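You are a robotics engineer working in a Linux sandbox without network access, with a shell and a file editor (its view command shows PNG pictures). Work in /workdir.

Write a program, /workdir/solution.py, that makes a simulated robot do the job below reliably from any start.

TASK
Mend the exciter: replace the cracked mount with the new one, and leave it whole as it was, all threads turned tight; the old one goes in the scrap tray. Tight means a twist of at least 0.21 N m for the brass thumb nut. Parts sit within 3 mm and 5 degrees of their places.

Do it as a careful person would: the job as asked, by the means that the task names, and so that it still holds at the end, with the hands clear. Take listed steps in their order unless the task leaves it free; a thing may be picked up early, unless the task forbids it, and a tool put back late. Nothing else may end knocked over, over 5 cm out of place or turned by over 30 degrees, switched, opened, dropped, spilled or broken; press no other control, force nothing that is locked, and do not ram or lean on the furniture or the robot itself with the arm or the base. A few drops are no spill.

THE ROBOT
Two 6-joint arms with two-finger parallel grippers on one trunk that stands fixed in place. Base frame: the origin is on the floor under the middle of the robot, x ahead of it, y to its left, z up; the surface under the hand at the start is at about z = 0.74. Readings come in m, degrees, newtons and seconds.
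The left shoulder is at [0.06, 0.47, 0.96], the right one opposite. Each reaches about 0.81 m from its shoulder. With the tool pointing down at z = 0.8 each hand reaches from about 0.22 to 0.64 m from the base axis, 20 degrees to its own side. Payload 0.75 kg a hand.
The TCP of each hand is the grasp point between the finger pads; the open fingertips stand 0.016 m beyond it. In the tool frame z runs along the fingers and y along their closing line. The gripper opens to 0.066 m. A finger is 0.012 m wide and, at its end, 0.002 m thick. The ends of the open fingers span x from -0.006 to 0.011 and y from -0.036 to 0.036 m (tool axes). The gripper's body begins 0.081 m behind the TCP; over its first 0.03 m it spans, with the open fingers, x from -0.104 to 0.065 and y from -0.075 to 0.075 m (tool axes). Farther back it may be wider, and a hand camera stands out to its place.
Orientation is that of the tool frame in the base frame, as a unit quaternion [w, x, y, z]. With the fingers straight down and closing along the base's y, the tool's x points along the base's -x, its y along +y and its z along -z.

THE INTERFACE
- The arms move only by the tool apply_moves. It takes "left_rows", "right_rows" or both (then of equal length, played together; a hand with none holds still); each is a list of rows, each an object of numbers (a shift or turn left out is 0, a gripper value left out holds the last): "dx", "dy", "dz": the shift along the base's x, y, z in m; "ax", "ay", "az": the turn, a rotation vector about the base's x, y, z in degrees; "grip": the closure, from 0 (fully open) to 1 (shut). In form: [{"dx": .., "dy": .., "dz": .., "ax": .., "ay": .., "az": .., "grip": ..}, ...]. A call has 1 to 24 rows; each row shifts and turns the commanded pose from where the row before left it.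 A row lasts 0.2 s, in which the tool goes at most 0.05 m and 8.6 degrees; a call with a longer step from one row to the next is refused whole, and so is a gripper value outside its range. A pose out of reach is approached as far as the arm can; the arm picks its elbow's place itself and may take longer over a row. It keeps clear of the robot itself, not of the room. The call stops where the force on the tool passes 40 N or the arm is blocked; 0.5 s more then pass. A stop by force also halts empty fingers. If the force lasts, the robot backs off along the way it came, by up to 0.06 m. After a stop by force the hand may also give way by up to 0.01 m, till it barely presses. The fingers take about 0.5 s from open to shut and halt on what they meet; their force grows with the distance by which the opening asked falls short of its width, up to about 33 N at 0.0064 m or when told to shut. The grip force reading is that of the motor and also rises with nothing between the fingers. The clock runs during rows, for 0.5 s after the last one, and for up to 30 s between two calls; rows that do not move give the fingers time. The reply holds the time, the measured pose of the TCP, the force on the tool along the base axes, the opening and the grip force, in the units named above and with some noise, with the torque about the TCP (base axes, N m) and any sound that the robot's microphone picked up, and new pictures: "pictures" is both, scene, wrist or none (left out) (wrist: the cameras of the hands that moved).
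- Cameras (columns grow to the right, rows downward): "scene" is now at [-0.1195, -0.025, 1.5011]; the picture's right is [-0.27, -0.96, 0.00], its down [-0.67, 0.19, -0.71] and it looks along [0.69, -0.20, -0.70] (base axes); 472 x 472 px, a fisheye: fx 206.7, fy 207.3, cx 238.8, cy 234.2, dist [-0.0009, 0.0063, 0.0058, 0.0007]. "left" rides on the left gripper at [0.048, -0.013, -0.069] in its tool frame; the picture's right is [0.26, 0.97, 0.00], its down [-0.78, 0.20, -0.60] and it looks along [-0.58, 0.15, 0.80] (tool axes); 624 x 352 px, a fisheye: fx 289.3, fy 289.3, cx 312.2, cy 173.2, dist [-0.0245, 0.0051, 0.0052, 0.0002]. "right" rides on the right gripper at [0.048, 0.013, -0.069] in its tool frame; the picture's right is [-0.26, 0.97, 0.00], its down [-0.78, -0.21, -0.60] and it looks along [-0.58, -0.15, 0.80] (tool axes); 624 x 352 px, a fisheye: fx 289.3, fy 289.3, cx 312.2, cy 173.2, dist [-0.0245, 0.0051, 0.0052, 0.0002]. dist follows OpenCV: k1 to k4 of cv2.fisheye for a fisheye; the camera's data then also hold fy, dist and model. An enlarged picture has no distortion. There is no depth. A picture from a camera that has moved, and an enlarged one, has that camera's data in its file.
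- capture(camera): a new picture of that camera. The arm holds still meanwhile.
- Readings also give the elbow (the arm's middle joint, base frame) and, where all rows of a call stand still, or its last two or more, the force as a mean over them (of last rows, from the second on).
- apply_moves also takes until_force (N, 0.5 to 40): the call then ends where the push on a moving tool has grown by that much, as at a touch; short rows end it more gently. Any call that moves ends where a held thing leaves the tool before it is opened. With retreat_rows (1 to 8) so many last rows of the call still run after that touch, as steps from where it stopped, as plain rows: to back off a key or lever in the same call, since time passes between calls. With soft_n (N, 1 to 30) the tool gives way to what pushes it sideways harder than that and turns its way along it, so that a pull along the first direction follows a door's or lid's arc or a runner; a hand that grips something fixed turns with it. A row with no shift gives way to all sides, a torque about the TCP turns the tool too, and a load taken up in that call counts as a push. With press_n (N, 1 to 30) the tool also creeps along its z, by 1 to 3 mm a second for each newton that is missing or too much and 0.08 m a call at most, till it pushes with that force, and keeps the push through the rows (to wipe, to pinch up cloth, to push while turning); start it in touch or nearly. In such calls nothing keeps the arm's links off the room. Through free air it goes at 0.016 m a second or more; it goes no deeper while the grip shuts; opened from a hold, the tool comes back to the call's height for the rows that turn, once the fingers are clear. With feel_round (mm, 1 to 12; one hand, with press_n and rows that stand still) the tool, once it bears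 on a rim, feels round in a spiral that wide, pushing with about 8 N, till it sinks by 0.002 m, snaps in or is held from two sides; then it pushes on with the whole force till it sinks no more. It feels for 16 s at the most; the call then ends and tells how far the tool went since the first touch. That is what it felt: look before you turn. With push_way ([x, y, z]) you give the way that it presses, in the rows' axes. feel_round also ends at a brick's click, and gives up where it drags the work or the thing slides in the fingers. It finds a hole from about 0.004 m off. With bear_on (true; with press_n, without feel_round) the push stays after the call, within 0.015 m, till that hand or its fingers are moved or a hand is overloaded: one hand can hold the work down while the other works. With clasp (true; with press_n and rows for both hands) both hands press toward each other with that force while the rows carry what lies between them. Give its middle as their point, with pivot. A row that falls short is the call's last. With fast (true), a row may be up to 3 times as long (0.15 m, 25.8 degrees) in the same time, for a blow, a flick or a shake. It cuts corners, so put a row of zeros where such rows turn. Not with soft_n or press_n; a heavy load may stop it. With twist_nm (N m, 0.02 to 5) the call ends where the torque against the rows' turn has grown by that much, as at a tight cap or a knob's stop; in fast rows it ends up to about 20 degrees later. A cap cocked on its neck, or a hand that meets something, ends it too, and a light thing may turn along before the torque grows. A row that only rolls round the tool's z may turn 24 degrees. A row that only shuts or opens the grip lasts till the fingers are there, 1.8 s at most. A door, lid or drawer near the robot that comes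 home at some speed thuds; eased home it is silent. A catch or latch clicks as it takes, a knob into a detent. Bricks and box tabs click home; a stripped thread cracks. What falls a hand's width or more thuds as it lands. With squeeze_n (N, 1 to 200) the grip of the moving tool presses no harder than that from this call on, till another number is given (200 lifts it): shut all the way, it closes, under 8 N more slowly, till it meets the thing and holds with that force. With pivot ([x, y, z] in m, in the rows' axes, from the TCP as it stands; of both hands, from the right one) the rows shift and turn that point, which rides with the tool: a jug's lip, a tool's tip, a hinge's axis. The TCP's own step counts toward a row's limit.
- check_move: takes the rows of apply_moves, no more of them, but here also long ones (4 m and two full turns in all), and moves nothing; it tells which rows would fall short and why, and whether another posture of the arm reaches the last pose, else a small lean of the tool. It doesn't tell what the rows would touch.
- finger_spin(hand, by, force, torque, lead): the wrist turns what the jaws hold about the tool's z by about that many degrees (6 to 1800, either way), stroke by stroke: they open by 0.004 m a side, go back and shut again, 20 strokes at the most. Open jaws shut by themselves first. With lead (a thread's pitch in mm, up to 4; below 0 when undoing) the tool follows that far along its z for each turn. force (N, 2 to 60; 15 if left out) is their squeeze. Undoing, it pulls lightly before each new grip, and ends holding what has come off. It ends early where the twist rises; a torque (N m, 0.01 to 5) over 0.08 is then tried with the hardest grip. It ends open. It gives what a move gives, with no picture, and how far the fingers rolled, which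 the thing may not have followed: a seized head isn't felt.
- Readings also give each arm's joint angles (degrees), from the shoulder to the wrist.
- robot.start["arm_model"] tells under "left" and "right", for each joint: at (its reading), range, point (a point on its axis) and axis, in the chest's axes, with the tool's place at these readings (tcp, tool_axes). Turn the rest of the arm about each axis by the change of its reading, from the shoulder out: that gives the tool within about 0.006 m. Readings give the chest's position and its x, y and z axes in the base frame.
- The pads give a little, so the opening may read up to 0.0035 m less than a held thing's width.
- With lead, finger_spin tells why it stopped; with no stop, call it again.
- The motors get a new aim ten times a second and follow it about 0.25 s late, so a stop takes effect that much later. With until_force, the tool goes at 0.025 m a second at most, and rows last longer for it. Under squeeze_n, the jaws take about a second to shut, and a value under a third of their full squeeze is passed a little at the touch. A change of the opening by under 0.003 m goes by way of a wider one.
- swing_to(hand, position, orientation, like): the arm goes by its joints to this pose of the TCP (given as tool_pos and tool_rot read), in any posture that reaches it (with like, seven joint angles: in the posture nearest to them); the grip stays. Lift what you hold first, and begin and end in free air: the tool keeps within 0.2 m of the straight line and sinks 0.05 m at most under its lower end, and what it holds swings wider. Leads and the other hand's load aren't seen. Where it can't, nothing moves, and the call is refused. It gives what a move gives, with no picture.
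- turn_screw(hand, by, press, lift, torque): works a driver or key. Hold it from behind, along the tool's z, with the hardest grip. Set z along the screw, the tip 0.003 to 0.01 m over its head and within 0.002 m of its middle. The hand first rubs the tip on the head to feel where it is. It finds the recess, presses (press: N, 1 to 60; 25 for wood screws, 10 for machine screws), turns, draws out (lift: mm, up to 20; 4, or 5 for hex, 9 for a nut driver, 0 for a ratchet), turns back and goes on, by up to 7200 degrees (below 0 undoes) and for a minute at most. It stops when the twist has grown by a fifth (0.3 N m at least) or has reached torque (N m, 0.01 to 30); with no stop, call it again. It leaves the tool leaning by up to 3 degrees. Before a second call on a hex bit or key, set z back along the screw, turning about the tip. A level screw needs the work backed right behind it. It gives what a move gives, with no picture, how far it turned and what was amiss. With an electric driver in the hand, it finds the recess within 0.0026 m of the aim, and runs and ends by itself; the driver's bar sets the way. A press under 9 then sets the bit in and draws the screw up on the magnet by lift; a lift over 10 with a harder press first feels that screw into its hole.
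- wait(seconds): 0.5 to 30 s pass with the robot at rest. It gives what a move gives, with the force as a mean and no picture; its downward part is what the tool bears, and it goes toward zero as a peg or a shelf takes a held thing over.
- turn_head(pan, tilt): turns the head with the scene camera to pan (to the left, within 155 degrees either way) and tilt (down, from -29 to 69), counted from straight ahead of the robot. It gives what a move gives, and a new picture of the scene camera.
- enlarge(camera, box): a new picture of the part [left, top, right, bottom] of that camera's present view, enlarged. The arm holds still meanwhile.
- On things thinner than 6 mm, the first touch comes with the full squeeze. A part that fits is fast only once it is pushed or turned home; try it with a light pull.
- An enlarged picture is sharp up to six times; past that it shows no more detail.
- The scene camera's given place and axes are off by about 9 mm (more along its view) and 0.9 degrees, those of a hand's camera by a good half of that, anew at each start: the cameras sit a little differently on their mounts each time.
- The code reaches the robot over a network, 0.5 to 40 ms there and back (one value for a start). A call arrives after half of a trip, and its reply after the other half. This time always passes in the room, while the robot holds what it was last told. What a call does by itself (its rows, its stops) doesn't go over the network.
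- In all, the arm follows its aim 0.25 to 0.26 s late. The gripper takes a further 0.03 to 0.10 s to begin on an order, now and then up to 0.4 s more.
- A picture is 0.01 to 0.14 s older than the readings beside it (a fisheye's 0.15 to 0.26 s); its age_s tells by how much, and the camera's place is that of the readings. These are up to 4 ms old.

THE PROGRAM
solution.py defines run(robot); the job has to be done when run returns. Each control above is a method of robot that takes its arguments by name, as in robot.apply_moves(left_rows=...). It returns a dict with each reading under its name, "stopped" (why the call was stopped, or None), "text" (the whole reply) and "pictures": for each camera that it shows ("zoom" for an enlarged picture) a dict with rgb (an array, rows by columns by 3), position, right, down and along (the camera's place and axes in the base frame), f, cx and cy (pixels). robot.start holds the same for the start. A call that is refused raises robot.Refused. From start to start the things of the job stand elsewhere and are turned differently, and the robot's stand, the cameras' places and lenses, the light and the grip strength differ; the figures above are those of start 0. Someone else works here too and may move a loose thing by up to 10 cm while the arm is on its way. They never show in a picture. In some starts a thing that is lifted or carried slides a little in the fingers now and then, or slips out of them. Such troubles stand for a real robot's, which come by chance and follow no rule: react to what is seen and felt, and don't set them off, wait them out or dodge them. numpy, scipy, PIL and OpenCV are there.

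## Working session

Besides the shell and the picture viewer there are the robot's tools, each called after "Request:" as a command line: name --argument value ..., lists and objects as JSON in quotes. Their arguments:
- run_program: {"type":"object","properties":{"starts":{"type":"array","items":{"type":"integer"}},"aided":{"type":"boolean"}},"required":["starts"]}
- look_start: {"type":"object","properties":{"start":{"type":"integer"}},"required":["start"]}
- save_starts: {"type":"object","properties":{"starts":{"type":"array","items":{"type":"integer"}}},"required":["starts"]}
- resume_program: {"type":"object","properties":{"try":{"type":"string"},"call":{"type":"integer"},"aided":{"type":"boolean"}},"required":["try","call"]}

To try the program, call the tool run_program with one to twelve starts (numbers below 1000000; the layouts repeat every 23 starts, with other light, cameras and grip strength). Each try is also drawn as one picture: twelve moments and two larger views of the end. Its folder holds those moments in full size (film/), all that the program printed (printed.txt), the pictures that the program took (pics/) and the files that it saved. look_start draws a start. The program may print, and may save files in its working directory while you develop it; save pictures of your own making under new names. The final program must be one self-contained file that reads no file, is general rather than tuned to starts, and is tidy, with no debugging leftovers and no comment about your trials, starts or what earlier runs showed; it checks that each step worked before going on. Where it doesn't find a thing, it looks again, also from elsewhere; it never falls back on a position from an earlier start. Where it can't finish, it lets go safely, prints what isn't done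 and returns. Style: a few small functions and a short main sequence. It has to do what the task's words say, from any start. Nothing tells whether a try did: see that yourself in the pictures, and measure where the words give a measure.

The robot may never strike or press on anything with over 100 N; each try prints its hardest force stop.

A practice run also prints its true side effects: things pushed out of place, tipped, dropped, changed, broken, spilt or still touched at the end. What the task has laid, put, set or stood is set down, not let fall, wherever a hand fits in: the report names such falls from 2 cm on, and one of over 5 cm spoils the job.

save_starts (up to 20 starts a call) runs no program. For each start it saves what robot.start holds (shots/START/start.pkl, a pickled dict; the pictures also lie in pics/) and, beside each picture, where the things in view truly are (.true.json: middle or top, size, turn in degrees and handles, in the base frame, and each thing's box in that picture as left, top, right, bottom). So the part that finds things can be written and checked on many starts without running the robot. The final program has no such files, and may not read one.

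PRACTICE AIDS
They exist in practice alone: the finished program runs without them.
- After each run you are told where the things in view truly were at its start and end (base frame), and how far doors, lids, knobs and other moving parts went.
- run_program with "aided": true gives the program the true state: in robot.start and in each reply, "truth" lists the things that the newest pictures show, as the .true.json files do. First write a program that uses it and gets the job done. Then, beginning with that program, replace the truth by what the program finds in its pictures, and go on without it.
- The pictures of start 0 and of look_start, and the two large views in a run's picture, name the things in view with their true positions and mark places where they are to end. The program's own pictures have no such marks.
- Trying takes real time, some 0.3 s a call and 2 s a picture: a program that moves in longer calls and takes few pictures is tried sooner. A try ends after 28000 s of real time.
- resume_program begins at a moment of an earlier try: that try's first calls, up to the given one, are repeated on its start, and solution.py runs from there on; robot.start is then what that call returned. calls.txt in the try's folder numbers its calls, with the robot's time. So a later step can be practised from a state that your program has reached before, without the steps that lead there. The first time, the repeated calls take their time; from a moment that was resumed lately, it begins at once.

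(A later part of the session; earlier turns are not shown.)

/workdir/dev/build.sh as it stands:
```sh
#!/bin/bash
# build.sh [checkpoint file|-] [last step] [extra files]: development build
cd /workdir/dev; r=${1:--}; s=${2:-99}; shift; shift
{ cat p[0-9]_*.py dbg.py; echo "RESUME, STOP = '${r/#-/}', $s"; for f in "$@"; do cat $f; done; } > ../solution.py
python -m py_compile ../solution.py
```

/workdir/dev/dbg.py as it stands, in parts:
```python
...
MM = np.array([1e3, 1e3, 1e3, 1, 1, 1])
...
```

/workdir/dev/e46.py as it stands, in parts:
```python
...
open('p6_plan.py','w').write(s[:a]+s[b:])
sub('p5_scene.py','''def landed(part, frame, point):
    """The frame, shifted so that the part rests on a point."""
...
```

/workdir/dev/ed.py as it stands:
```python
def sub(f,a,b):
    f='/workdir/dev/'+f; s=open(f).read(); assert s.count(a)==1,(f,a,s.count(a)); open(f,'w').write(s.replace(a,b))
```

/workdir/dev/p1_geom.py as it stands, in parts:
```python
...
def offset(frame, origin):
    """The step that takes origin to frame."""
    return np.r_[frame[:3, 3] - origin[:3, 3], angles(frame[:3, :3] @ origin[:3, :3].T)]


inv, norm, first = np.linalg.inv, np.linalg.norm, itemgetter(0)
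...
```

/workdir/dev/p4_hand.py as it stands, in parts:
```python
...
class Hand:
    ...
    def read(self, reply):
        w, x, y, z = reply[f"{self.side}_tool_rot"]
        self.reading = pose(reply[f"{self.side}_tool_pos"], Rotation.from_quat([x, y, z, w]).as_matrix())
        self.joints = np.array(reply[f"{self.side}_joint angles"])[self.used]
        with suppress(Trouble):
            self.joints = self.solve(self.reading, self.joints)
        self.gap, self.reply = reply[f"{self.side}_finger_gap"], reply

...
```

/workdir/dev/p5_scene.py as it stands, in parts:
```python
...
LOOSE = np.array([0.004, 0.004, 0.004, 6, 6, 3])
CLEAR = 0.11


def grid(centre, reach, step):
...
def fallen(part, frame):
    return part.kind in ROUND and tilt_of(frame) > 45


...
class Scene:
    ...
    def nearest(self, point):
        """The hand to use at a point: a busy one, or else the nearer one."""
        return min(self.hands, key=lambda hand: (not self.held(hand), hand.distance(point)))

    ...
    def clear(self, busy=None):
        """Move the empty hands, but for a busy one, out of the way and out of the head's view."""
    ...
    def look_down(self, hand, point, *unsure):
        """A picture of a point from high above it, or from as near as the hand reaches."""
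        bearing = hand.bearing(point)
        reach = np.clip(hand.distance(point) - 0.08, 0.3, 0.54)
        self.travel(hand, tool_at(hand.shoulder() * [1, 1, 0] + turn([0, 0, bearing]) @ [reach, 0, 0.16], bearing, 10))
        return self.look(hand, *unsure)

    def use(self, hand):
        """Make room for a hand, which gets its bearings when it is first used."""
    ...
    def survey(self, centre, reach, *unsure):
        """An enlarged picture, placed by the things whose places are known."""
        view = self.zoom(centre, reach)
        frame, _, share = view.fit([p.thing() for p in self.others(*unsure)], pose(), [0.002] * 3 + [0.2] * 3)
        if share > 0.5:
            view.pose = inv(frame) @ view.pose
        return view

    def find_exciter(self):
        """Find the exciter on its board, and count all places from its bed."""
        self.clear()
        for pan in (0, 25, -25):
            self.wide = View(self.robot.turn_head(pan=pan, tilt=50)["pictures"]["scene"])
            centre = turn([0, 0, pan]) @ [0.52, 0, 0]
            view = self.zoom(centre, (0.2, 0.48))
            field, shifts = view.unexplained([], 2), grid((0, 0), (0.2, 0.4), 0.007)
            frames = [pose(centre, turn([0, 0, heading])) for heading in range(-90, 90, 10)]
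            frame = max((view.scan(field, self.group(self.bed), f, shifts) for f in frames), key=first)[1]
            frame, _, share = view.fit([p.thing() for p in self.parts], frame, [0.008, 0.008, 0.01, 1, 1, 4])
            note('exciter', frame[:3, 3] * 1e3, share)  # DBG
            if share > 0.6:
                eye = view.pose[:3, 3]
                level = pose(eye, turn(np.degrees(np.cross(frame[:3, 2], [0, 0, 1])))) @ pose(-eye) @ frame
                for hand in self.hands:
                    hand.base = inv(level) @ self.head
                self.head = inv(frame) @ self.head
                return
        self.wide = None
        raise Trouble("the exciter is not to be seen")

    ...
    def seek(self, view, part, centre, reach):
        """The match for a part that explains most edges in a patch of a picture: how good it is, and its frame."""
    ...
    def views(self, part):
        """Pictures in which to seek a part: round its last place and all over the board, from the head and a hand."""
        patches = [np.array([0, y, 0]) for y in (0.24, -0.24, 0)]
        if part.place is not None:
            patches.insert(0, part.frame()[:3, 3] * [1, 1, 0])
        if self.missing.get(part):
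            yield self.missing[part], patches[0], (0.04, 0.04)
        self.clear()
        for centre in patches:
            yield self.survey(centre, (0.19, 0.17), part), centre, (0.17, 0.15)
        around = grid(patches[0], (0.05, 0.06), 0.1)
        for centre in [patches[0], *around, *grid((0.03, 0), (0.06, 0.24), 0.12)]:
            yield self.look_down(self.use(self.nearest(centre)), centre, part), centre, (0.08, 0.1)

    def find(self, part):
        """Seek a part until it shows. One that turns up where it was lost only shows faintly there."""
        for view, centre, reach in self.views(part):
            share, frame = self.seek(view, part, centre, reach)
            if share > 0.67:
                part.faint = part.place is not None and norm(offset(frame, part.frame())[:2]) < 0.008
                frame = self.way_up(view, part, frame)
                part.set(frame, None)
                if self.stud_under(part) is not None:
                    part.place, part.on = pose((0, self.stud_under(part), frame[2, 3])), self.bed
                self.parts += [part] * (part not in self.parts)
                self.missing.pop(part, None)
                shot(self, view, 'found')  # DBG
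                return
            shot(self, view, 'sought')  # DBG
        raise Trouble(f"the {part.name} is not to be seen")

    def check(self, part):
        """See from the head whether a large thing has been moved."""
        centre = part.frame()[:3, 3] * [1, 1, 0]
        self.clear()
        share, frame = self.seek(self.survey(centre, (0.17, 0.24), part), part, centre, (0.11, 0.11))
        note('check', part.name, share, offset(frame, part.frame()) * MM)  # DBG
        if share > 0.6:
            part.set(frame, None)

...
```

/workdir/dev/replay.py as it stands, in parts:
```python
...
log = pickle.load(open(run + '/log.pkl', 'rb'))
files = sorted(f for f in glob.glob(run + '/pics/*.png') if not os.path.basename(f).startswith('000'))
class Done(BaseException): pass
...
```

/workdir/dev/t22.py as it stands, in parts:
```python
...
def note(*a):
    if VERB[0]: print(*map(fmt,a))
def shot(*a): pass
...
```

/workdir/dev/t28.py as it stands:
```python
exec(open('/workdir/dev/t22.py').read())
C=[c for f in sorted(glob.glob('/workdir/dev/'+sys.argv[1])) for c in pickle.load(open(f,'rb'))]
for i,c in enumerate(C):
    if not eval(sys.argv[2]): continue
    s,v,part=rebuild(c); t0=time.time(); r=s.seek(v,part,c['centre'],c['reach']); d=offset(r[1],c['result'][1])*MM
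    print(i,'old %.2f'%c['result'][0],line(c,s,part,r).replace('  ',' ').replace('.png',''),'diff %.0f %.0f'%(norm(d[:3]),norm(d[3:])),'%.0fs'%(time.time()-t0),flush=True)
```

```bash
cd /workdir/dev; export OMP_NUM_THREADS=1 OPENBLAS_NUM_THREADS=1; python - <<'EOF'
exec(open('/workdir/dev/ed.py').read())
sub('p5_scene.py','''CLEAR = 0.11
''','''CLEAR = 0.11
FAIR, SURE = 0.25, 0.4
''')
sub('p5_scene.py','''        patches = [np.array([0, y, 0]) for y in (0.24, -0.24, 0)]
''','''        patches = [np.array([x, y, 0]) for x, y in ((0, 0.24), (0, -0.24), (0, 0), (-0.2, 0.15), (-0.2, -0.15))]
''')
sub('p5_scene.py','''        self.clear()
        for centre in patches:
            yield''','''        for centre in patches:
            self.clear()
            yield''')
sub('p5_scene.py','''        """Seek a part until it shows. One that turns up where it was lost only shows faintly there."""
        for view, centre, reach in self.views(part):
            share, frame = self.seek(view, part, centre, reach)
            if share > 0.67:
                part.faint = part.place is not None and norm(offset(frame, part.frame())[:2]) < 0.008
''','''        """Seek a part until it shows, with a second look from a hand where the match is only fair.

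        One that has fallen over, or turns up where it was lost, only shows faintly there.
        """
        for view, centre, reach in self.views(part):
            match, frame = self.seek(view, part, centre, reach)
            if FAIR < match < SURE:
                shot(self, view, 'fair')  # DBG
                centre = frame[:3, 3] * [1, 1, 0]
                view = self.look_down(self.use(self.nearest(centre)), centre, part)
                match, frame = self.seek(view, part, centre, (0.07, 0.07))
            if match > FAIR:
                again = part.place is not None and norm(offset(frame, part.frame())[:2]) < 0.008
                part.faint = again or fallen(part, frame)
''')
sub('p5_scene.py','''        share, frame = self.seek(self.survey(centre, (0.17, 0.24), part), part, centre, (0.11, 0.11))
        note('check', part.name, share, offset(frame, part.frame()) * MM)  # DBG
        if share > 0.6:
''','''        match, frame = self.seek(self.survey(centre, (0.17, 0.24), part), part, centre, (0.11, 0.11))
        note('check', part.name, match, offset(frame, part.frame()) * MM)  # DBG
        if match > SURE:
''')
EOF
cat replay.out; timeout 500 python t28.py 'cases2/042*.pkl' "c['part'] not in ('tray',)"
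```

```text
042_start122 calls 91 of 1134 cases 3 time 40
2 old 0.95 start122  012_zoom   new mount sh 0.76 at [-34.2 279.9 12.0]   tilt  0 | IN err  2 true [-32.0 280.0 12.0] tilt 0 diff 0 0 3s
```

```bash
cd /workdir/dev; tail -3 /tmp/replay/042_start122/notes.txt | cut -c1-200; diff <(head -150 /tmp/replay/042_start122/notes.txt | grep -v shot) <(head -170 ../runs/042_start122/notes.txt | grep -vE "shot|CHECKP") | head -8 | cut -c1-200; cat faults.py; cat replay.out
```

```text
TROUBLE take_off the right nut is not where it was
TROUBLE take_off refused
TROUBLE take_off refused
137,146c137,157
<   locate bed [-6.5 -3.4 -0.0 0.0 -0.0 0.1] -> [-5.6 -2.4 0.1] 0.16
<   locate bed [-13.9 -4.6 -0.1 0.0 -0.0 -4.8] -> [-13.0 -3.5 0.1] 0.19
< look right [5.2 2.9 2.6 0.2 -0.5 -0.1] 0.13
<   locate bed [-6.5 -3.4 -0.0 0.0 -0.0 0.1] -> [-5.6 -2.4 0.1] 0.16
<   locate bed [-13.9 -4.6 -0.1 0.0 -0.0 -4.8] -> [-13.0 -3.5 0.1] 0.19
<   locate right nut [0.2 0.1 3.8 -0.0 0.0 0.0] -> [2.0 -76.7 71.5] 0.14
<   locate right nut [0.2 -1.4 6.1 0.3 -0.2 -0.0] -> [2.0 -78.2 73.8] 0.14
START = int(os.getcwd().split('start')[-1])
FAULTS = {
 186: ['shut:mount', 'tray', 'nip'],            # layout 2
 130: ['lifted:left mount', 'believe:platform'],  # 15
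 119: ['shut:platform', 'slide:platform', 'spin'],  # 4
 116: ['lifted:platform', 'slide:bush', 'right'],   # 1
 115: ['right', 'slip_on:nut'],  # 0
 127: ['right', 'tray', 'slip_on:platform'],  # 12
 120: ['bed'],  # 5
 122: ['bed12'],  # 7
 207: ['slip_on:platform', 'slide:bush', 'slip_on:nut'],
 208: ['lifted:platform', 'lifted:left mount', 'slip_on:mount'],
 217: ['slip_on:platform', 'lifted:bush'],
 222: ['believe:platform'],
 224: ['yaw'],
}.get(START, [])
def fire(key, part=None):
    for f in FAULTS:
        a, _, b = f.partition(':')
        if a == key and (not b or part.name.endswith(b)):
            FAULTS.remove(f); note('FAULT', f); print('FAULT', f); return True
def wrap(name, before=None, after=None):
    real = globals()[name]
    def f(*a, **k):
        if before: before(*a)
        out = real(*a, **k)
        if after: after(*a)
        return out
    f.__name__ = name; globals()[name] = f
def boom(key, part=None):
    if fire(key, part): raise Trouble('injected')
_move = Hand.move
def move(self, goal, pace=0.025, touching=False):
    part = SCENE[0].held(self) if SCENE else None
    if part and pace == 0.012: boom('shut', part)
    _move(self, goal, pace, touching)
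    if part and pace == 0.012: boom('lifted', part)
Hand.move = move; SCENE = []
def experiment(scene): SCENE.append(scene)
def _put(scene, part, place, heading):
    if place.on is scene.tray and fire('tray'): scene.tray.place = pose((0.05, -0.04, 0)) @ scene.tray.place
wrap('put', _put)
def _put_on(scene, part, y):
    if fire('believe', part): part.place = nudged(part.place, np.array([-0.03, 0.06 * np.sign(part.place[1, 3]), 0, 0, 0, 20]))
    if part is scene.platform and fire('bed12'): scene.bed.place = nudged(scene.bed.place, np.array([0.02, 0.02, 0, 0, 0, 5]))
    if part is scene.platform and fire('yaw'): scene.bed.place = nudged(scene.bed.place, np.array([-0.003, 0, 0, 0, 0, 2.2]))
wrap('put_on', _put_on)
def _take_off(scene, part, y):
    if part.name == 'left bush' and fire('bed'): scene.bed.place = nudged(scene.bed.place, np.array([0.04, 0.05, 0, 0, 0, 10]))
wrap('take_off', _take_off)
wrap('nip', None, lambda *a: boom('nip'))
wrap('spin', None, lambda *a: boom('spin'))
wrap('slip_on', None, lambda scene, part, *a: boom('slip_on', part))
wrap('slide_down', None, lambda scene, part, y, heading, height: height != UNDER_THREAD and boom('slide', part))
def _scrap(scene):
    if fire('right'): scene.cracked = scene.mounts[1]
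wrap('scrap', _scrap)
042_start122 calls 91 of 1134 cases 3 time 40
```

```bash
cd /workdir/dev; pkill -f replay.py; sleep 1; pkill -f replay.py; sleep 1; pkill -f replay.py; export OMP_NUM_THREADS=1 OPENBLAS_NUM_THREADS=1
sed -i "s#^files = sorted(f for f in glob.glob(run + '/pics/\*.png') if not os.path.basename(f).startswith('000'))#files = sorted((f for f in glob.glob(run + '/pics/*.png') if not os.path.basename(f).startswith('000')), key=lambda f: int(os.path.basename(f).split('_')[0]))#" replay.py; grep -n "^files" replay.py; rm cases2/042*
timeout 280 python t28.py 'cases2/043*.pkl' "c['part'] not in ('tray','bed')" & timeout 280 python t28.py 'cases/043_start7.pkl' "i>=21 and c['result'][0]>.55"; wait
nohup sh -c 'echo 122 224 217 222 | tr " " "\n" | xargs -P 2 -I{} sh -c "python replay.py ../runs/042_start{}/solution.py ../runs/042_start{} | tail -1"' > replay.out 2>&1 &
```

```text
7:files = sorted((f for f in glob.glob(run + '/pics/*.png') if not os.path.basename(f).startswith('000')), key=lambda f: int(os.path.basename(f).split('_')[0]))
2 old 0.94 start6   012_zoom   new mount sh 0.63 at [-98.2 261.0 12.0]   tilt  0 | IN err  3 true [-101.0 259.0 12.0] tilt 0 diff 0 0 2s
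22 old 0.68 start7   248_zoom   right nut sh 0.37 at [86.8 -242.4 14.8]   tilt 90 | IN err  1 true [86.5 -241.7 14.3] tilt 90 diff 2 13 3s
3 old 0.80 start6   191_zoom   left nut  sh 0.42 at [50.3 217.9 7.5]    tilt 180 | IN err  2 true [51.4 216.5 7.4] tilt 180 diff 0 0 3s
23 old 0.59 start7   270_zoom   right nut sh 0.14 at [30.9 -225.2 10.6]   tilt 25 | IN err  5 true [35.4 -225.2 7.4] tilt 180 diff 27 157 3s
4 old 0.79 start6   244_left   left nut  sh 0.44 at [21.3 293.1 7.4]    tilt  0 | IN err  2 true [23.4 291.9 7.5] tilt 0 diff 4 180 2s
25 old 0.70 start7   272_zoom   right nut sh 0.17 at [30.9 -224.5 7.5]   tilt  0 | IN err  5 true [35.4 -225.2 7.4] tilt 180 diff 0 0 2s
5 old 0.91 start6   289_zoom   left nut  sh 0.55 at [87.3 201.7 7.5]    tilt  0 | IN err  2 true [88.1 200.0 7.3] tilt 0 diff 0 0 3s
26 old 0.66 start7   277_right  right nut sh 0.20 at [35.9 -225.1 7.5]   tilt 180 | IN err  1 true [35.4 -225.2 7.4] tilt 180 diff 0 0 2s
27 old 0.62 start7   284_zoom   right nut sh 0.15 at [31.2 -223.1 10.4]   tilt 26 | IN err  6 true [35.4 -225.2 7.4] tilt 180 diff 0 45 2s
6 old 0.84 start6   310_zoom   left nut  sh 0.52 at [113.7 142.3 7.5]   tilt 180 | IN err  2 true [115.3 140.6 7.2] tilt 180 diff 0 0 3s
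7 old 0.75 start6   333_left   left nut  sh 0.51 at [25.8 266.3 7.4]    tilt  0 | IN err  3 true [28.0 264.9 7.5] tilt 0 diff 4 180 2s
29 old 0.65 start7   286_zoom   right nut sh 0.17 at [30.9 -224.3 7.5]   tilt  0 | IN err  5 true [35.4 -225.2 7.4] tilt 180 diff 5 22 3s
31 old 0.65 start7   290_right  right nut sh 0.22 at [32.7 -226.3 7.5]   tilt  0 | IN err  3 true [35.4 -225.2 7.4] tilt 180 diff 15 180 2s
8 old 0.62 start6   380_zoom   left nut  sh 0.10 at [-147.2 78.7 2.4]   tilt 92 | out err 232 true [-166.8 -152.5 -4.1] tilt 0 diff 319 101 3s
32 old 0.84 start7   293_right  right nut sh 0.17 at [-64.6 -300.9 18.7]  tilt 90 | IN err 126 true [35.4 -225.2 7.4] tilt 180 diff 122 90 2s
9 old 0.48 start6   381_zoom   left nut  sh 0.15 at [157.7 155.6 9.0]   tilt 24 | out err 448 true [-166.8 -152.5 -4.1] tilt 0 diff 276 90 2s
10 old 0.80 start6   382_zoom   left nut  sh 0.57 at [-166.1 -154.2 -4.5]  tilt  0 | IN err  2 true [-166.8 -152.5 -4.1] tilt 0 diff 0 0 2s
11 old 0.65 start6   450_zoom   left bush sh 0.30 at [-38.7 78.1 29.0]   tilt 89 | IN err  1 true [-37.5 78.7 28.5] tilt 90 diff 0 1 2s
12 old 0.43 start6   451_zoom   left bush sh 0.11 at [-46.8 170.7 29.0]   tilt 24 | out err 92 true [-37.5 78.7 28.5] tilt 90 diff 4 1 2s
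13 old 0.41 start6   452_zoom   left bush sh 0.12 at [118.4 -362.1 1.6]   tilt 25 | out err 468 true [-37.5 78.7 28.5] tilt 90 diff 41 78 2s
14 old 0.75 start6   453_zoom   left bush sh 0.32 at [-39.0 78.3 29.1]   tilt 90 | IN err  2 true [-37.5 78.7 28.5] tilt 90 diff 0 2 2s
33 old 0.85 start7   305_zoom   bed    sh 0.56 at [1.8 1.2 39.0]     tilt  0 | IN err  1 true [1.3 1.6 39.0] tilt 0 diff 0 0 11s
15 old 0.28 start6   476_left   left bush sh 0.63 at [75.1 229.3 7.4]    tilt  0 | IN err  1 true [75.6 228.2 7.2] tilt 180 diff 0 180 1s
16 old 0.94 start6   479_zoom   left bush sh 0.70 at [74.5 229.5 7.5]    tilt  0 | IN err  2 true [75.6 228.2 7.2] tilt 180 diff 0 0 2s
34 old 0.85 start7   306_zoom   tray    sh 0.66 at [-42.5 -248.8 15.0]  tilt  0 | IN err  1 true [-41.6 -248.3 15.0] tilt 0 diff 0 0 4s
35 old 0.63 start7   306_zoom   right nut sh 0.00 at [-12.0 -283.1 18.8]  tilt 90 | IN err 76 true [36.2 -225.5 7.0] tilt 180 diff 71 112 0s
17 old 0.73 start6   499_zoom   left bush sh 0.47 at [109.3 153.5 14.9]   tilt 90 | IN err  2 true [110.5 152.7 14.1] tilt 90 diff 1 0 2s
36 old 0.82 start7   307_zoom   right nut sh 0.36 at [35.7 -225.6 7.5]   tilt 180 | IN err  1 true [36.2 -225.5 7.0] tilt 180 diff 0 0 2s
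18 old 0.31 start6   545_left   left bush sh 0.48 at [54.1 258.9 7.3]    tilt  0 | IN err  3 true [55.0 256.4 7.2] tilt 0 diff 0 90 2s
37 old 0.66 start7   355_right  right nut sh 0.42 at [115.8 -285.7 7.6]   tilt  0 | IN err  1 true [115.8 -284.6 7.0] tilt 0 diff 0 0 2s
19 old 0.97 start6   548_zoom   left bush sh 0.76 at [54.0 258.0 7.5]    tilt  0 | IN err  2 true [55.0 256.4 7.2] tilt 0 diff 0 0 2s
20 old 0.94 start6   570_zoom   new mount sh 0.71 at [8.8 259.7 12.0]    tilt  0 | IN err  2 true [10.0 258.1 12.4] tilt 0 diff 0 0 2s
38 old 0.88 start7   359_zoom   right nut sh 0.55 at [115.6 -285.4 7.5]   tilt  0 | IN err  1 true [115.8 -284.6 7.0] tilt 0 diff 0 0 3s
21 old 0.82 start6   591_zoom   left nut  sh 0.53 at [104.7 147.4 7.5]   tilt  0 | IN err  2 true [105.4 145.7 7.1] tilt 0 diff 0 0 3s
39 old 0.80 start7   379_zoom   right nut sh 0.42 at [51.5 -283.3 15.4]   tilt 90 | IN err  2 true [52.8 -283.3 14.0] tilt 90 diff 20 179 2s
40 old 0.84 start7   401_right  right nut sh 0.27 at [100.5 -293.6 9.4]   tilt 24 | IN err  4 true [102.9 -294.8 7.0] tilt 180 diff 13 51 2s
41 old 0.85 start7   408_zoom   bed    sh 0.61 at [1.8 1.2 39.0]     tilt  0 | IN err  0 true [1.8 1.2 39.0] tilt 0 diff 0 0 10s
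42 old 0.89 start7   409_zoom   tray    sh 0.63 at [-42.6 -248.8 15.0]  tilt  0 | IN err  1 true [-41.7 -248.3 15.0] tilt 0 diff 7 95 4s
```

```bash
cd /workdir/dev; ./build.sh - 99 droptest.py
```

```text
(no output)
```

Request:
run_program --starts '[0,1,2,3,5,6,7,10,11,13,14,16]' --aided true

```text
start 0: the program ran to its end; ended at 884 s after 426 calls; force stops 0; side effects: none; picture: runs/045_start0/film.png
truly, at the start (base frame, m): exciter bed middle [0.495, -0.085, 0.791], turned -90.0 degrees; motor platform middle [0.495, -0.085, 0.817], turned -90.0 degrees; mount middle [0.381, 0.117, 0.759], turned -5.0 degrees; top bush middle [0.495, -0.007, 0.805], turned -90.0 degrees; mount middle [0.495, -0.163, 0.778], turned -90.0 degrees; top bush middle [0.495, -0.163, 0.805], turned -90.0 degrees; brass thumb nut middle [0.495, -0.007, 0.82], turned -90.0 degrees; brass thumb nut middle [0.495, -0.163, 0.82], turned -90.0 degrees; cracked mount middle [0.495, -0.007, 0.778], turned -90.0 degrees; scrap tray top [0.47, -0.33, 0.756], turned -90.0 degrees; scrap tray middle [0.47, -0.33, 0.767], turned -90.0 degrees; exciter repair board middle [0.53, -0.085, 0.746], turned -90.0 degrees
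truly, at the end (base frame, m): exciter bed middle [0.495, -0.085, 0.791], turned -90.0 degrees; motor platform middle [0.495, -0.085, 0.817], turned -90.0 degrees; mount middle [0.519, 0.123, 0.764], turned -30.0 degrees; top bush middle [0.52, 0.085, 0.759], turned -78.0 degrees; mount middle [0.495, -0.163, 0.778], turned -90.0 degrees; top bush middle [0.495, -0.163, 0.805], turned -90.0 degrees; brass thumb nut middle [0.478, 0.134, 0.759], turned -170.0 degrees; brass thumb nut middle [0.495, -0.163, 0.82], turned -90.0 degrees; cracked mount middle [0.495, -0.007, 0.778], turned -90.0 degrees; scrap tray top [0.47, -0.33, 0.756], turned -90.0 degrees; scrap tray middle [0.47, -0.33, 0.767], turned -90.0 degrees
Could not mend: the left hand was stopped in row 8 (left hand): the held thing left the tool; the commanded pose is now the measured one.
mended left nut
mended left nut
mended left nut
mended left nut
mended left bush
mended left bush
mended new mount
mended left nut
all done

start 1: the program ran to its end; ended at 617 s after 186 calls; force stops 0; side effects: none; picture: runs/045_start1/film.png
truly, at the start (base frame, m): exciter bed middle [0.494, 0.021, 0.791], turned -92.0 degrees; motor platform middle [0.494, 0.021, 0.817], turned -92.0 degrees; mount middle [0.393, 0.286, 0.761], turned -104.0 degrees; top bush middle [0.496, 0.099, 0.805], turned -92.0 degrees; mount middle [0.492, -0.057, 0.778], turned -92.0 degrees; top bush middle [0.492, -0.057, 0.805], turned -92.0 degrees; brass thumb nut middle [0.496, 0.099, 0.82], turned -92.0 degrees; brass thumb nut middle [0.492, -0.057, 0.82], turned -92.0 degrees; cracked mount middle [0.496, 0.099, 0.778], turned -92.0 degrees; scrap tray top [0.462, -0.223, 0.756], turned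 -92.0 degrees; scrap tray middle [0.462, -0.223, 0.767], turned -92.0 degrees; exciter repair board middle [0.529, 0.02, 0.746], turned -92.0 degrees
truly, at the end (base frame, m): exciter bed middle [0.494, 0.022, 0.791], turned -91.0 degrees; motor platform middle [0.494, 0.022, 0.817], turned -91.0 degrees; mount middle [0.393, 0.286, 0.761], turned -105.0 degrees; top bush middle [0.496, 0.1, 0.805], turned -91.0 degrees; mount middle [0.492, -0.056, 0.778], turned -91.0 degrees; top bush middle [0.492, -0.056, 0.805], turned -91.0 degrees; brass thumb nut middle [0.496, 0.1, 0.82], turned -91.0 degrees; brass thumb nut middle [0.622, -0.013, 0.759], turned 130.0 degrees; cracked mount middle [0.496, 0.1, 0.778], turned -91.0 degrees; scrap tray top [0.462, -0.223, 0.756], turned -92.0 degrees; scrap tray middle [0.462, -0.223, 0.767], turned -92.0 degrees
mended right nut
Could not mend: there is no place within reach for the right nut.
Could not mend: there is no place within reach for the right nut.
Could not mend: there is no place within reach for the right nut.
Could not mend: there is no place within reach for the right nut.
Could not mend: there is no place within reach for the right nut.
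Could not mend: there is no place within reach for the right nut.
Could not mend: there is no place within reach for the right nut.
Could not mend: there is no place within reach for the right nut.
Could not mend: there is no place within reach for the right nut.
Could not mend: there is no place within reach for the right nut.
FAILED mend  *step); dump(scene, k, None)
                            ~~~~~~~^^^^^^^^^^^^^^^^^^^^^
  File "solution.py", line 1485, in attempt
    raise Trouble(f"trying to {words} fails again and again")
<run_path>.Trouble: trying to mend fails again and again

start 2: the program ran to its end; ended at 1025 s after 456 calls; force stops 0; side effects: none; picture: runs/045_start2/film.png
truly, at the start (base frame, m): exciter bed middle [0.493, -0.011, 0.791], turned -91.0 degrees; motor platform middle [0.493, -0.011, 0.817], turned -91.0 degrees; mount middle [0.379, 0.029, 0.759], turned -176.0 degrees; top bush middle [0.494, 0.067, 0.805], turned -91.0 degrees; mount middle [0.492, -0.089, 0.778], turned -91.0 degrees; top bush middle [0.492, -0.089, 0.805], turned -91.0 degrees; brass thumb nut middle [0.494, 0.067, 0.82], turned -91.0 degrees; brass thumb nut middle [0.492, -0.089, 0.82], turned -91.0 degrees; cracked mount middle [0.494, 0.067, 0.778], turned -91.0 degrees; scrap tray top [0.465, -0.256, 0.756], turned -91.0 degrees; exciter repair board middle [0.528, -0.012, 0.746], turned -91.0 degrees; scrap tray middle [0.465, -0.256, 0.767], turned -91.0 degrees
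truly, at the end (base frame, m): exciter bed middle [0.497, -0.012, 0.791], turned -92.0 degrees; motor platform middle [0.497, -0.012, 0.817], turned -92.0 degrees; mount middle [0.539, 0.179, 0.764], turned 157.0 degrees; top bush middle [0.6, 0.103, 0.759], turned -78.0 degrees; brass thumb nut middle [0.472, 0.281, 0.759], turned -168.0 degrees; cracked mount middle [0.499, 0.066, 0.778], turned -92.0 degrees; scrap tray top [0.465, -0.256, 0.756], turned -91.0 degrees; exciter repair board middle [0.528, -0.012, 0.746], turned -91.0 degrees; red t-shirt middle [0.786, 0.335, 0.751]; scrap tray middle [0.465, -0.256, 0.767], turned -91.0 degrees
mended left nut
mended left nut
mended left nut
mended left nut
mended left bush
mended left bush
mended new mount
mended left nut
all done

start 3: the program ran to its end; ended at 2265 s after 862 calls; force stops 0; side effects: none; picture: runs/045_start3/film.png
truly, at the start (base frame, m): exciter bed middle [0.495, 0.015, 0.791], turned -90.0 degrees; motor platform middle [0.495, 0.015, 0.817], turned -90.0 degrees; mount middle [0.398, 0.285, 0.764], turned -51.0 degrees; top bush middle [0.495, 0.093, 0.805], turned -90.0 degrees; mount middle [0.495, -0.063, 0.778], turned -90.0 degrees; brass thumb nut middle [0.495, 0.093, 0.82], turned -90.0 degrees; cracked mount middle [0.495, 0.093, 0.778], turned -90.0 degrees; scrap tray top [0.47, -0.23, 0.756], turned -90.0 degrees; exciter repair board middle [0.53, 0.015, 0.746], turned -90.0 degrees
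truly, at the end (base frame, m): exciter bed middle [0.496, 0.016, 0.791], turned -90.0 degrees; motor platform middle [0.496, 0.016, 0.817], turned -90.0 degrees; mount middle [0.398, 0.285, 0.764], turned -51.0 degrees; top bush middle [0.496, 0.094, 0.805], turned -90.0 degrees; mount middle [0.497, -0.062, 0.778], turned -90.0 degrees; top bush middle [0.563, -0.041, 0.759], turned -72.0 degrees; brass thumb nut middle [0.496, 0.094, 0.82], turned -90.0 degrees; brass thumb nut middle [0.572, -0.263, 0.759], turned -31.0 degrees; cracked mount middle [0.496, 0.094, 0.778], turned -90.0 degrees; scrap tray top [0.468, -0.226, 0.756], turned -88.0 degrees; scrap tray middle [0.468, -0.226, 0.767], turned -88.0 degrees
Could not mend: a pose is out of the right arm's reach.
Could not mend: a pose is out of the right arm's reach.
mended right nut
Could not mend: a pose is out of the right arm's reach.
Could not mend: a pose is out of the right arm's reach.
mended right nut
mended right nut
Could not drop: the right nut is not to be seen.
Could not drop: the right nut is not where it was.
Could not drop: the right nut is not to be seen.
Could not drop: the right nut is not to be seen.
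mended right nut
Could not mend: the right bush is out of reach.
Could not mend: the right bush is out of reach.
Could not mend: the right bush is out of reach.
Could not mend: the right bush is out of reach.
Could not mend: the right bush is out of reach.
Could not mend: the right bush is out of reach.
Could not mend: the right bush is out of reach.
Could not mend: the right bush is out of reach.
Could not mend: the right bush is out of reach.
Could not mend: the right bush is out of reach.
FAILED mend  *step); dump(scene, k, None)
                            ~~~~~~~^^^^^^^^^^^^^^^^^^^^^
  File "solution.py", line 1485, in attempt
    raise Trouble(f"trying to {words} fails again and again")
<run_path>.Trouble: trying to mend fails again and again

start 5: the program ran to its end; ended at 1124 s after 498 calls; force stops 0; side effects: none; picture: runs/045_start5/film.png
truly, at the start (base frame, m): exciter bed middle [0.49, 0.025, 0.791], turned -91.0 degrees; motor platform middle [0.49, 0.025, 0.817], turned -91.0 degrees; mount middle [0.423, 0.294, 0.764], turned 13.0 degrees; top bush middle [0.492, 0.103, 0.805], turned -91.0 degrees; mount middle [0.489, -0.053, 0.778], turned -91.0 degrees; top bush middle [0.489, -0.053, 0.805], turned -91.0 degrees; brass thumb nut middle [0.492, 0.103, 0.82], turned -91.0 degrees; brass thumb nut middle [0.489, -0.053, 0.82], turned -91.0 degrees; cracked mount middle [0.492, 0.103, 0.778], turned -91.0 degrees; scrap tray top [0.46, -0.219, 0.756], turned -91.0 degrees; exciter repair board middle [0.525, 0.024, 0.746], turned -91.0 degrees; scrap tray middle [0.46, -0.219, 0.767], turned -91.0 degrees
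truly, at the end (base frame, m): exciter bed middle [0.493, 0.027, 0.791], turned -91.0 degrees; motor platform middle [0.493, 0.027, 0.817], turned -91.0 degrees; mount middle [0.493, 0.201, 0.764], turned 16.0 degrees; top bush middle [0.494, 0.105, 0.805], turned -91.0 degrees; mount middle [0.492, -0.051, 0.778], turned -91.0 degrees; top bush middle [0.578, -0.216, 0.759], turned 152.0 degrees; brass thumb nut middle [0.494, 0.105, 0.82], turned -91.0 degrees; brass thumb nut middle [0.403, -0.06, 0.759], turned 66.0 degrees; cracked mount middle [0.494, 0.105, 0.778], turned -91.0 degrees; scrap tray top [0.463, -0.22, 0.756], turned -90.0 degrees; scrap tray middle [0.463, -0.22, 0.767], turned -90.0 degrees
mended right nut
Could not drop: the right nut is not where it was.
mended right nut
mended right nut
mended right nut
mended right bush
mended right bush
mended new mount
mended right nut
all done

start 6: the program ran to its end; ended at 890 s after 413 calls; force stops 0; side effects: none; picture: runs/045_start6/film.png
truly, at the start (base frame, m): exciter bed middle [0.493, 0.014, 0.791], turned -90.0 degrees; motor platform middle [0.493, 0.014, 0.817], turned -90.0 degrees; mount middle [0.392, 0.273, 0.764], turned 158.0 degrees; top bush middle [0.492, 0.092, 0.805], turned -90.0 degrees; mount middle [0.493, -0.064, 0.778], turned -90.0 degrees; top bush middle [0.493, -0.064, 0.805], turned -90.0 degrees; brass thumb nut middle [0.492, 0.092, 0.82], turned -90.0 degrees; brass thumb nut middle [0.493, -0.064, 0.82], turned -90.0 degrees; cracked mount middle [0.492, 0.092, 0.778], turned -90.0 degrees; scrap tray top [0.469, -0.232, 0.756], turned -90.0 degrees; scrap tray middle [0.469, -0.232, 0.767], turned -90.0 degrees; exciter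 repair board middle [0.528, 0.014, 0.746], turned -90.0 degrees
truly, at the end (base frame, m): exciter bed middle [0.494, 0.013, 0.791], turned -90.0 degrees; motor platform middle [0.494, 0.013, 0.817], turned -90.0 degrees; mount middle [0.499, 0.273, 0.764], turned 171.0 degrees; top bush middle [0.569, 0.189, 0.759], turned 152.0 degrees; mount middle [0.494, -0.065, 0.778], turned -90.0 degrees; top bush middle [0.494, -0.065, 0.805], turned -90.0 degrees; brass thumb nut middle [0.597, 0.151, 0.759], turned -93.0 degrees; brass thumb nut middle [0.494, -0.065, 0.82], turned -90.0 degrees; cracked mount middle [0.494, 0.091, 0.778], turned -90.0 degrees; scrap tray top [0.469, -0.232, 0.756], turned -90.0 degrees; scrap tray middle [0.469, -0.232, 0.767], turned -90.0 degrees
mended left nut
mended left nut
mended left nut
mended left nut
mended left bush
mended left bush
mended new mount
mended left nut
all done

start 7: the program ran to its end; ended at 1398 s after 537 calls; force stops 0; side effects: none; picture: runs/045_start7/film.png
truly, at the start (base frame, m): exciter bed middle [0.493, -0.077, 0.791], turned -90.0 degrees; motor platform middle [0.493, -0.077, 0.817], turned -90.0 degrees; mount middle [0.461, 0.203, 0.764], turned 117.0 degrees; top bush middle [0.494, 0.001, 0.805], turned -90.0 degrees; mount middle [0.493, -0.155, 0.778], turned -90.0 degrees; top bush middle [0.493, -0.155, 0.805], turned -90.0 degrees; brass thumb nut middle [0.494, 0.001, 0.82], turned -90.0 degrees; brass thumb nut middle [0.493, -0.155, 0.82], turned -90.0 degrees; cracked mount middle [0.494, 0.001, 0.778], turned -90.0 degrees; scrap tray top [0.466, -0.321, 0.756], turned -90.0 degrees; scrap tray middle [0.466, -0.321, 0.767], turned -90.0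 degrees; exciter repair board middle [0.528, -0.077, 0.746], turned -90.0 degrees
truly, at the end (base frame, m): exciter bed middle [0.494, -0.076, 0.791], turned -90.0 degrees; motor platform middle [0.494, -0.076, 0.817], turned -90.0 degrees; mount middle [0.461, 0.203, 0.764], turned 117.0 degrees; top bush middle [0.495, 0.002, 0.805], turned -90.0 degrees; mount middle [0.494, -0.154, 0.778], turned -90.0 degrees; top bush middle [0.494, -0.154, 0.805], turned -90.0 degrees; brass thumb nut middle [0.495, 0.002, 0.82], turned -90.0 degrees; brass thumb nut middle [0.602, -0.376, 0.77], turned 10.0 degrees; cracked mount middle [0.495, 0.002, 0.778], turned -90.0 degrees; scrap tray top [0.575, -0.33, 0.756], turned -80.0 degrees; scrap tray middle [0.575, -0.33, 0.767], turned -80.0 degrees
mended right nut
Could not mend: a pose is out of the right arm's reach.
Could not mend: a pose is out of the right arm's reach.
mended right nut
mended right nut
Could not mend: the right nut is not where it was.
Could not mend: the right nut is not where it was.
Could not mend: the right hand was stopped in row 4 (right hand): the held thing left the tool; the commanded pose is now the measured one.
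Could not mend: the right nut is not where it was.
Could not mend: the right nut is not where it was.
Could not mend: there is no place within reach for the right nut.
Could not mend: there is no place within reach for the right nut.
Could not mend: there is no place within reach for the right nut.
Could not mend: there is no place within reach for the right nut.
Could not mend: there is no place within reach for the right nut.
FAILED mend  *step); dump(scene, k, None)
                            ~~~~~~~^^^^^^^^^^^^^^^^^^^^^
  File "solution.py", line 1485, in attempt
    raise Trouble(f"trying to {words} fails again and again")
<run_path>.Trouble: trying to mend fails again and again

start 10: the program ran to its end; ended at 850 s after 394 calls; force stops 0; side effects: none; picture: runs/045_start10/film.png
truly, at the start (base frame, m): exciter bed middle [0.549, 0.152, 0.791], turned -89.0 degrees; motor platform middle [0.549, 0.152, 0.817], turned -89.0 degrees; mount middle [0.471, 0.412, 0.764], turned -39.0 degrees; mount middle [0.55, 0.074, 0.778], turned -89.0 degrees; top bush middle [0.55, 0.074, 0.805], turned -89.0 degrees; brass thumb nut middle [0.547, 0.23, 0.82], turned -89.0 degrees; scrap tray top [0.528, -0.093, 0.756], turned -89.0 degrees
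truly, at the end (base frame, m): exciter bed middle [0.55, 0.152, 0.791], turned -89.0 degrees; motor platform middle [0.55, 0.152, 0.817], turned -89.0 degrees; mount middle [0.613, 0.35, 0.764], turned -53.0 degrees; top bush middle [0.567, 0.282, 0.759], turned 57.0 degrees; mount middle [0.551, 0.074, 0.778], turned -89.0 degrees; top bush middle [0.551, 0.074, 0.805], turned -89.0 degrees; brass thumb nut middle [0.518, 0.33, 0.759], turned -114.0 degrees; brass thumb nut middle [0.551, 0.074, 0.82], turned -89.0 degrees; cracked mount middle [0.549, 0.23, 0.778], turned -89.0 degrees; scrap tray top [0.528, -0.093, 0.756], turned -89.0 degrees; exciter repair board middle [0.584, 0.153, 0.746], turned -89.0 degrees; red t-shirt middle [0.836, 0.485, 0.751]; exciter leaflet middle [0.845, 0.115, 0.873], turned -90.0 degrees; scrap tray middle [0.528, -0.093, 0.767], turned -89.0 degrees
mended left nut
mended left nut
mended left nut
mended left nut
mended left bush
mended left bush
mended new mount
mended left nut
all done

start 11: the program ran to its end; ended at 575 s after 170 calls; force stops 0; side effects: none; picture: runs/045_start11/film.png
truly, at the start (base frame, m): exciter bed middle [0.495, 0.015, 0.791], turned -90.0 degrees; motor platform middle [0.495, 0.015, 0.817], turned -90.0 degrees; mount middle [0.436, 0.271, 0.764], turned 131.0 degrees; top bush middle [0.495, 0.093, 0.805], turned -90.0 degrees; mount middle [0.495, -0.063, 0.778], turned -90.0 degrees; top bush middle [0.495, -0.063, 0.805], turned -90.0 degrees; brass thumb nut middle [0.495, 0.093, 0.82], turned -90.0 degrees; brass thumb nut middle [0.495, -0.063, 0.82], turned -90.0 degrees; cracked mount middle [0.495, 0.093, 0.778], turned -90.0 degrees; scrap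 tray top [0.47, -0.23, 0.756], turned -90.0 degrees; scrap tray middle [0.47, -0.23, 0.767], turned -90.0 degrees; exciter repair board middle [0.53, 0.015, 0.746], turned -90.0 degrees
truly, at the end (base frame, m): exciter bed middle [0.495, 0.015, 0.791], turned -90.0 degrees; motor platform middle [0.495, 0.015, 0.817], turned -90.0 degrees; mount middle [0.436, 0.271, 0.764], turned 131.0 degrees; top bush middle [0.495, 0.093, 0.805], turned -90.0 degrees; mount middle [0.496, -0.063, 0.778], turned -90.0 degrees; top bush middle [0.495, -0.063, 0.805], turned -90.0 degrees; brass thumb nut middle [0.495, 0.093, 0.82], turned -90.0 degrees; brass thumb nut middle [0.581, -0.001, 0.759], turned -122.0 degrees; cracked mount middle [0.495, 0.093, 0.778], turned -90.0 degrees; scrap tray top [0.47, -0.23, 0.756], turned -90.0 degrees; scrap tray middle [0.47, -0.23, 0.767], turned -90.0 degrees
Could not mend: the right nut is out of reach.
Could not mend: the right nut is out of reach.
Could not mend: the right nut is out of reach.
Could not mend: the right nut is out of reach.
Could not mend: the right nut is out of reach.
Could not mend: the right nut is out of reach.
Could not mend: the right nut is out of reach.
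Could not mend: the right nut is out of reach.
Could not mend: the right nut is out of reach.
Could not mend: the right nut is out of reach.
FAILED mend  *step); dump(scene, k, None)
                            ~~~~~~~^^^^^^^^^^^^^^^^^^^^^
  File "solution.py", line 1485, in attempt
    raise Trouble(f"trying to {words} fails again and again")
<run_path>.Trouble: trying to mend fails again and again

start 13: the program ran to its end; ended at 1060 s after 336 calls; force stops 0; side effects: none; picture: runs/045_start13/film.png
truly, at the start (base frame, m): exciter bed middle [0.495, 0.015, 0.791], turned -90.0 degrees; motor platform middle [0.495, 0.015, 0.817], turned -90.0 degrees; mount middle [0.379, 0.13, 0.758], turned -179.0 degrees; top bush middle [0.495, 0.093, 0.805], turned -90.0 degrees; mount middle [0.495, -0.063, 0.778], turned -90.0 degrees; top bush middle [0.495, -0.063, 0.805], turned -90.0 degrees; brass thumb nut middle [0.495, 0.093, 0.82], turned -90.0 degrees; brass thumb nut middle [0.495, -0.063, 0.82], turned -90.0 degrees; cracked mount middle [0.495, 0.093, 0.778], turned -90.0 degrees; scrap tray top [0.47, -0.23, 0.756], turned -90.0 degrees; scrap tray middle [0.47, -0.23, 0.767], turned -90.0 degrees; exciter repair board middle [0.53, 0.015, 0.746], turned -90.0 degrees
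truly, at the end (base frame, m): exciter bed middle [0.496, 0.016, 0.791], turned -90.0 degrees; motor platform middle [0.496, 0.016, 0.817], turned -90.0 degrees; mount middle [0.379, 0.13, 0.758], turned -179.0 degrees; top bush middle [0.496, 0.094, 0.805], turned -90.0 degrees; mount middle [0.496, -0.062, 0.778], turned -90.0 degrees; top bush middle [0.496, -0.062, 0.805], turned -90.0 degrees; brass thumb nut middle [0.496, 0.094, 0.82], turned -90.0 degrees; brass thumb nut middle [0.596, -0.008, 0.759], turned 154.0 degrees; scrap tray top [0.471, -0.23, 0.756], turned -90.0 degrees; scrap tray middle [0.471, -0.23, 0.767], turned -90.0 degrees
Could not mend: a pose is out of the right arm's reach.
Could not mend: a pose is out of the right arm's reach.
mended right nut
Could not mend: the left hand was stopped in row 4 (left hand): the held thing left the tool; the commanded pose is now the measured one.
mended right nut
Could not mend: the right nut is out of reach.
Could not mend: the right nut is out of reach.
Could not mend: the right nut is out of reach.
Could not mend: the right nut is out of reach.
Could not mend: the right nut is out of reach.
Could not mend: the right nut is out of reach.
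Could not mend: the right nut is out of reach.
Could not mend: the right nut is out of reach.
Could not mend: the right nut is out of reach.
Could not mend: the right nut is out of reach.
FAILED mend  *step); dump(scene, k, None)
                            ~~~~~~~^^^^^^^^^^^^^^^^^^^^^
  File "solution.py", line 1485, in attempt
    raise Trouble(f"trying to {words} fails again and again")
<run_path>.Trouble: trying to mend fails again and again

start 14: the program ran to its end; ended at 966 s after 352 calls; force stops 0; side effects: none; picture: runs/045_start14/film.png
truly, at the start (base frame, m): exciter bed middle [0.49, -0.072, 0.791], turned -91.0 degrees; motor platform middle [0.49, -0.072, 0.817], turned -91.0 degrees; mount middle [0.396, 0.2, 0.764], turned 8.0 degrees; top bush middle [0.491, 0.006, 0.805], turned -91.0 degrees; mount middle [0.489, -0.15, 0.778], turned -91.0 degrees; top bush middle [0.489, -0.15, 0.805], turned -91.0 degrees; brass thumb nut middle [0.491, 0.006, 0.82], turned -91.0 degrees; brass thumb nut middle [0.489, -0.15, 0.82], turned -91.0 degrees; cracked mount middle [0.491, 0.006, 0.778], turned -91.0 degrees; scrap tray top [0.463, -0.317, 0.756], turned -91.0 degrees; exciter repair board middle [0.525, -0.072, 0.746], turned -91.0 degrees; scrap tray middle [0.463, -0.317, 0.767], turned -91.0 degrees
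truly, at the end (base frame, m): exciter bed middle [0.49, -0.072, 0.791], turned -91.0 degrees; motor platform middle [0.49, -0.072, 0.817], turned -91.0 degrees; mount middle [0.396, 0.2, 0.764], turned 8.0 degrees; top bush middle [0.491, 0.005, 0.805], turned -84.0 degrees; mount middle [0.489, -0.15, 0.778], turned -91.0 degrees; top bush middle [0.489, -0.15, 0.805], turned -91.0 degrees; brass thumb nut middle [0.63, -0.032, 0.759], turned 140.0 degrees; brass thumb nut middle [0.489, -0.15, 0.82], turned -91.0 degrees; cracked mount middle [0.491, 0.006, 0.778], turned -91.0 degrees; scrap tray top [0.463, -0.317, 0.756], turned -91.0 degrees; scrap tray middle [0.463, -0.317, 0.767], turned -91.0 degrees
mended left nut
Could not mend: a pose is out of the left arm's reach.
Could not mend: a pose is out of the left arm's reach.
mended left nut
Could not mend: a pose is out of the right arm's reach.
Could not mend: the left nut is out of reach.
Could not mend: the left nut is out of reach.
Could not mend: the left nut is out of reach.
Could not mend: the left nut is out of reach.
Could not mend: the left nut is out of reach.
Could not mend: the left nut is out of reach.
Could not mend: the left nut is out of reach.
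Could not mend: the left nut is out of reach.
Could not mend: the left nut is out of reach.
FAILED mend  *step); dump(scene, k, None)
                            ~~~~~~~^^^^^^^^^^^^^^^^^^^^^
  File "solution.py", line 1485, in attempt
    raise Trouble(f"trying to {words} fails again and again")
<run_path>.Trouble: trying to mend fails again and again

start 16: the program ran to its end; ended at 980 s after 450 calls; force stops 0; side effects: none; picture: runs/045_start16/film.png
truly, at the start (base frame, m): exciter bed middle [0.491, 0.032, 0.791], turned -92.0 degrees; motor platform middle [0.491, 0.032, 0.817], turned -92.0 degrees; mount middle [0.38, 0.297, 0.758], turned 54.0 degrees; top bush middle [0.493, 0.11, 0.805], turned -92.0 degrees; mount middle [0.488, -0.046, 0.778], turned -92.0 degrees; top bush middle [0.488, -0.046, 0.805], turned -92.0 degrees; brass thumb nut middle [0.493, 0.11, 0.82], turned -92.0 degrees; brass thumb nut middle [0.488, -0.046, 0.82], turned -92.0 degrees; cracked mount middle [0.493, 0.11, 0.778], turned -92.0 degrees; scrap tray top [0.456, -0.212, 0.756], turned -92.0 degrees; scrap tray middle [0.456, -0.212, 0.767], turned -92.0 degrees; exciter repair board middle [0.526, 0.031, 0.746], turned -92.0 degrees
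truly, at the end (base frame, m): exciter bed middle [0.494, 0.031, 0.791], turned -93.0 degrees; motor platform middle [0.494, 0.031, 0.817], turned -93.0 degrees; mount middle [0.573, 0.183, 0.764], turned 30.0 degrees; top bush middle [0.594, 0.295, 0.759], turned -12.0 degrees; top bush middle [0.489, -0.047, 0.805], turned -93.0 degrees; brass thumb nut middle [0.545, 0.25, 0.759], turned -120.0 degrees; brass thumb nut middle [0.489, -0.047, 0.82], turned -93.0 degrees; cracked mount middle [0.498, 0.109, 0.778], turned -93.0 degrees; scrap tray top [0.457, -0.212, 0.756], turned -92.0 degrees; scrap tray middle [0.457, -0.212, 0.767], turned -92.0 degrees
mended left nut
mended left nut
mended left nut
mended left nut
mended left bush
mended left bush
mended new mount
mended left nut
all done
```

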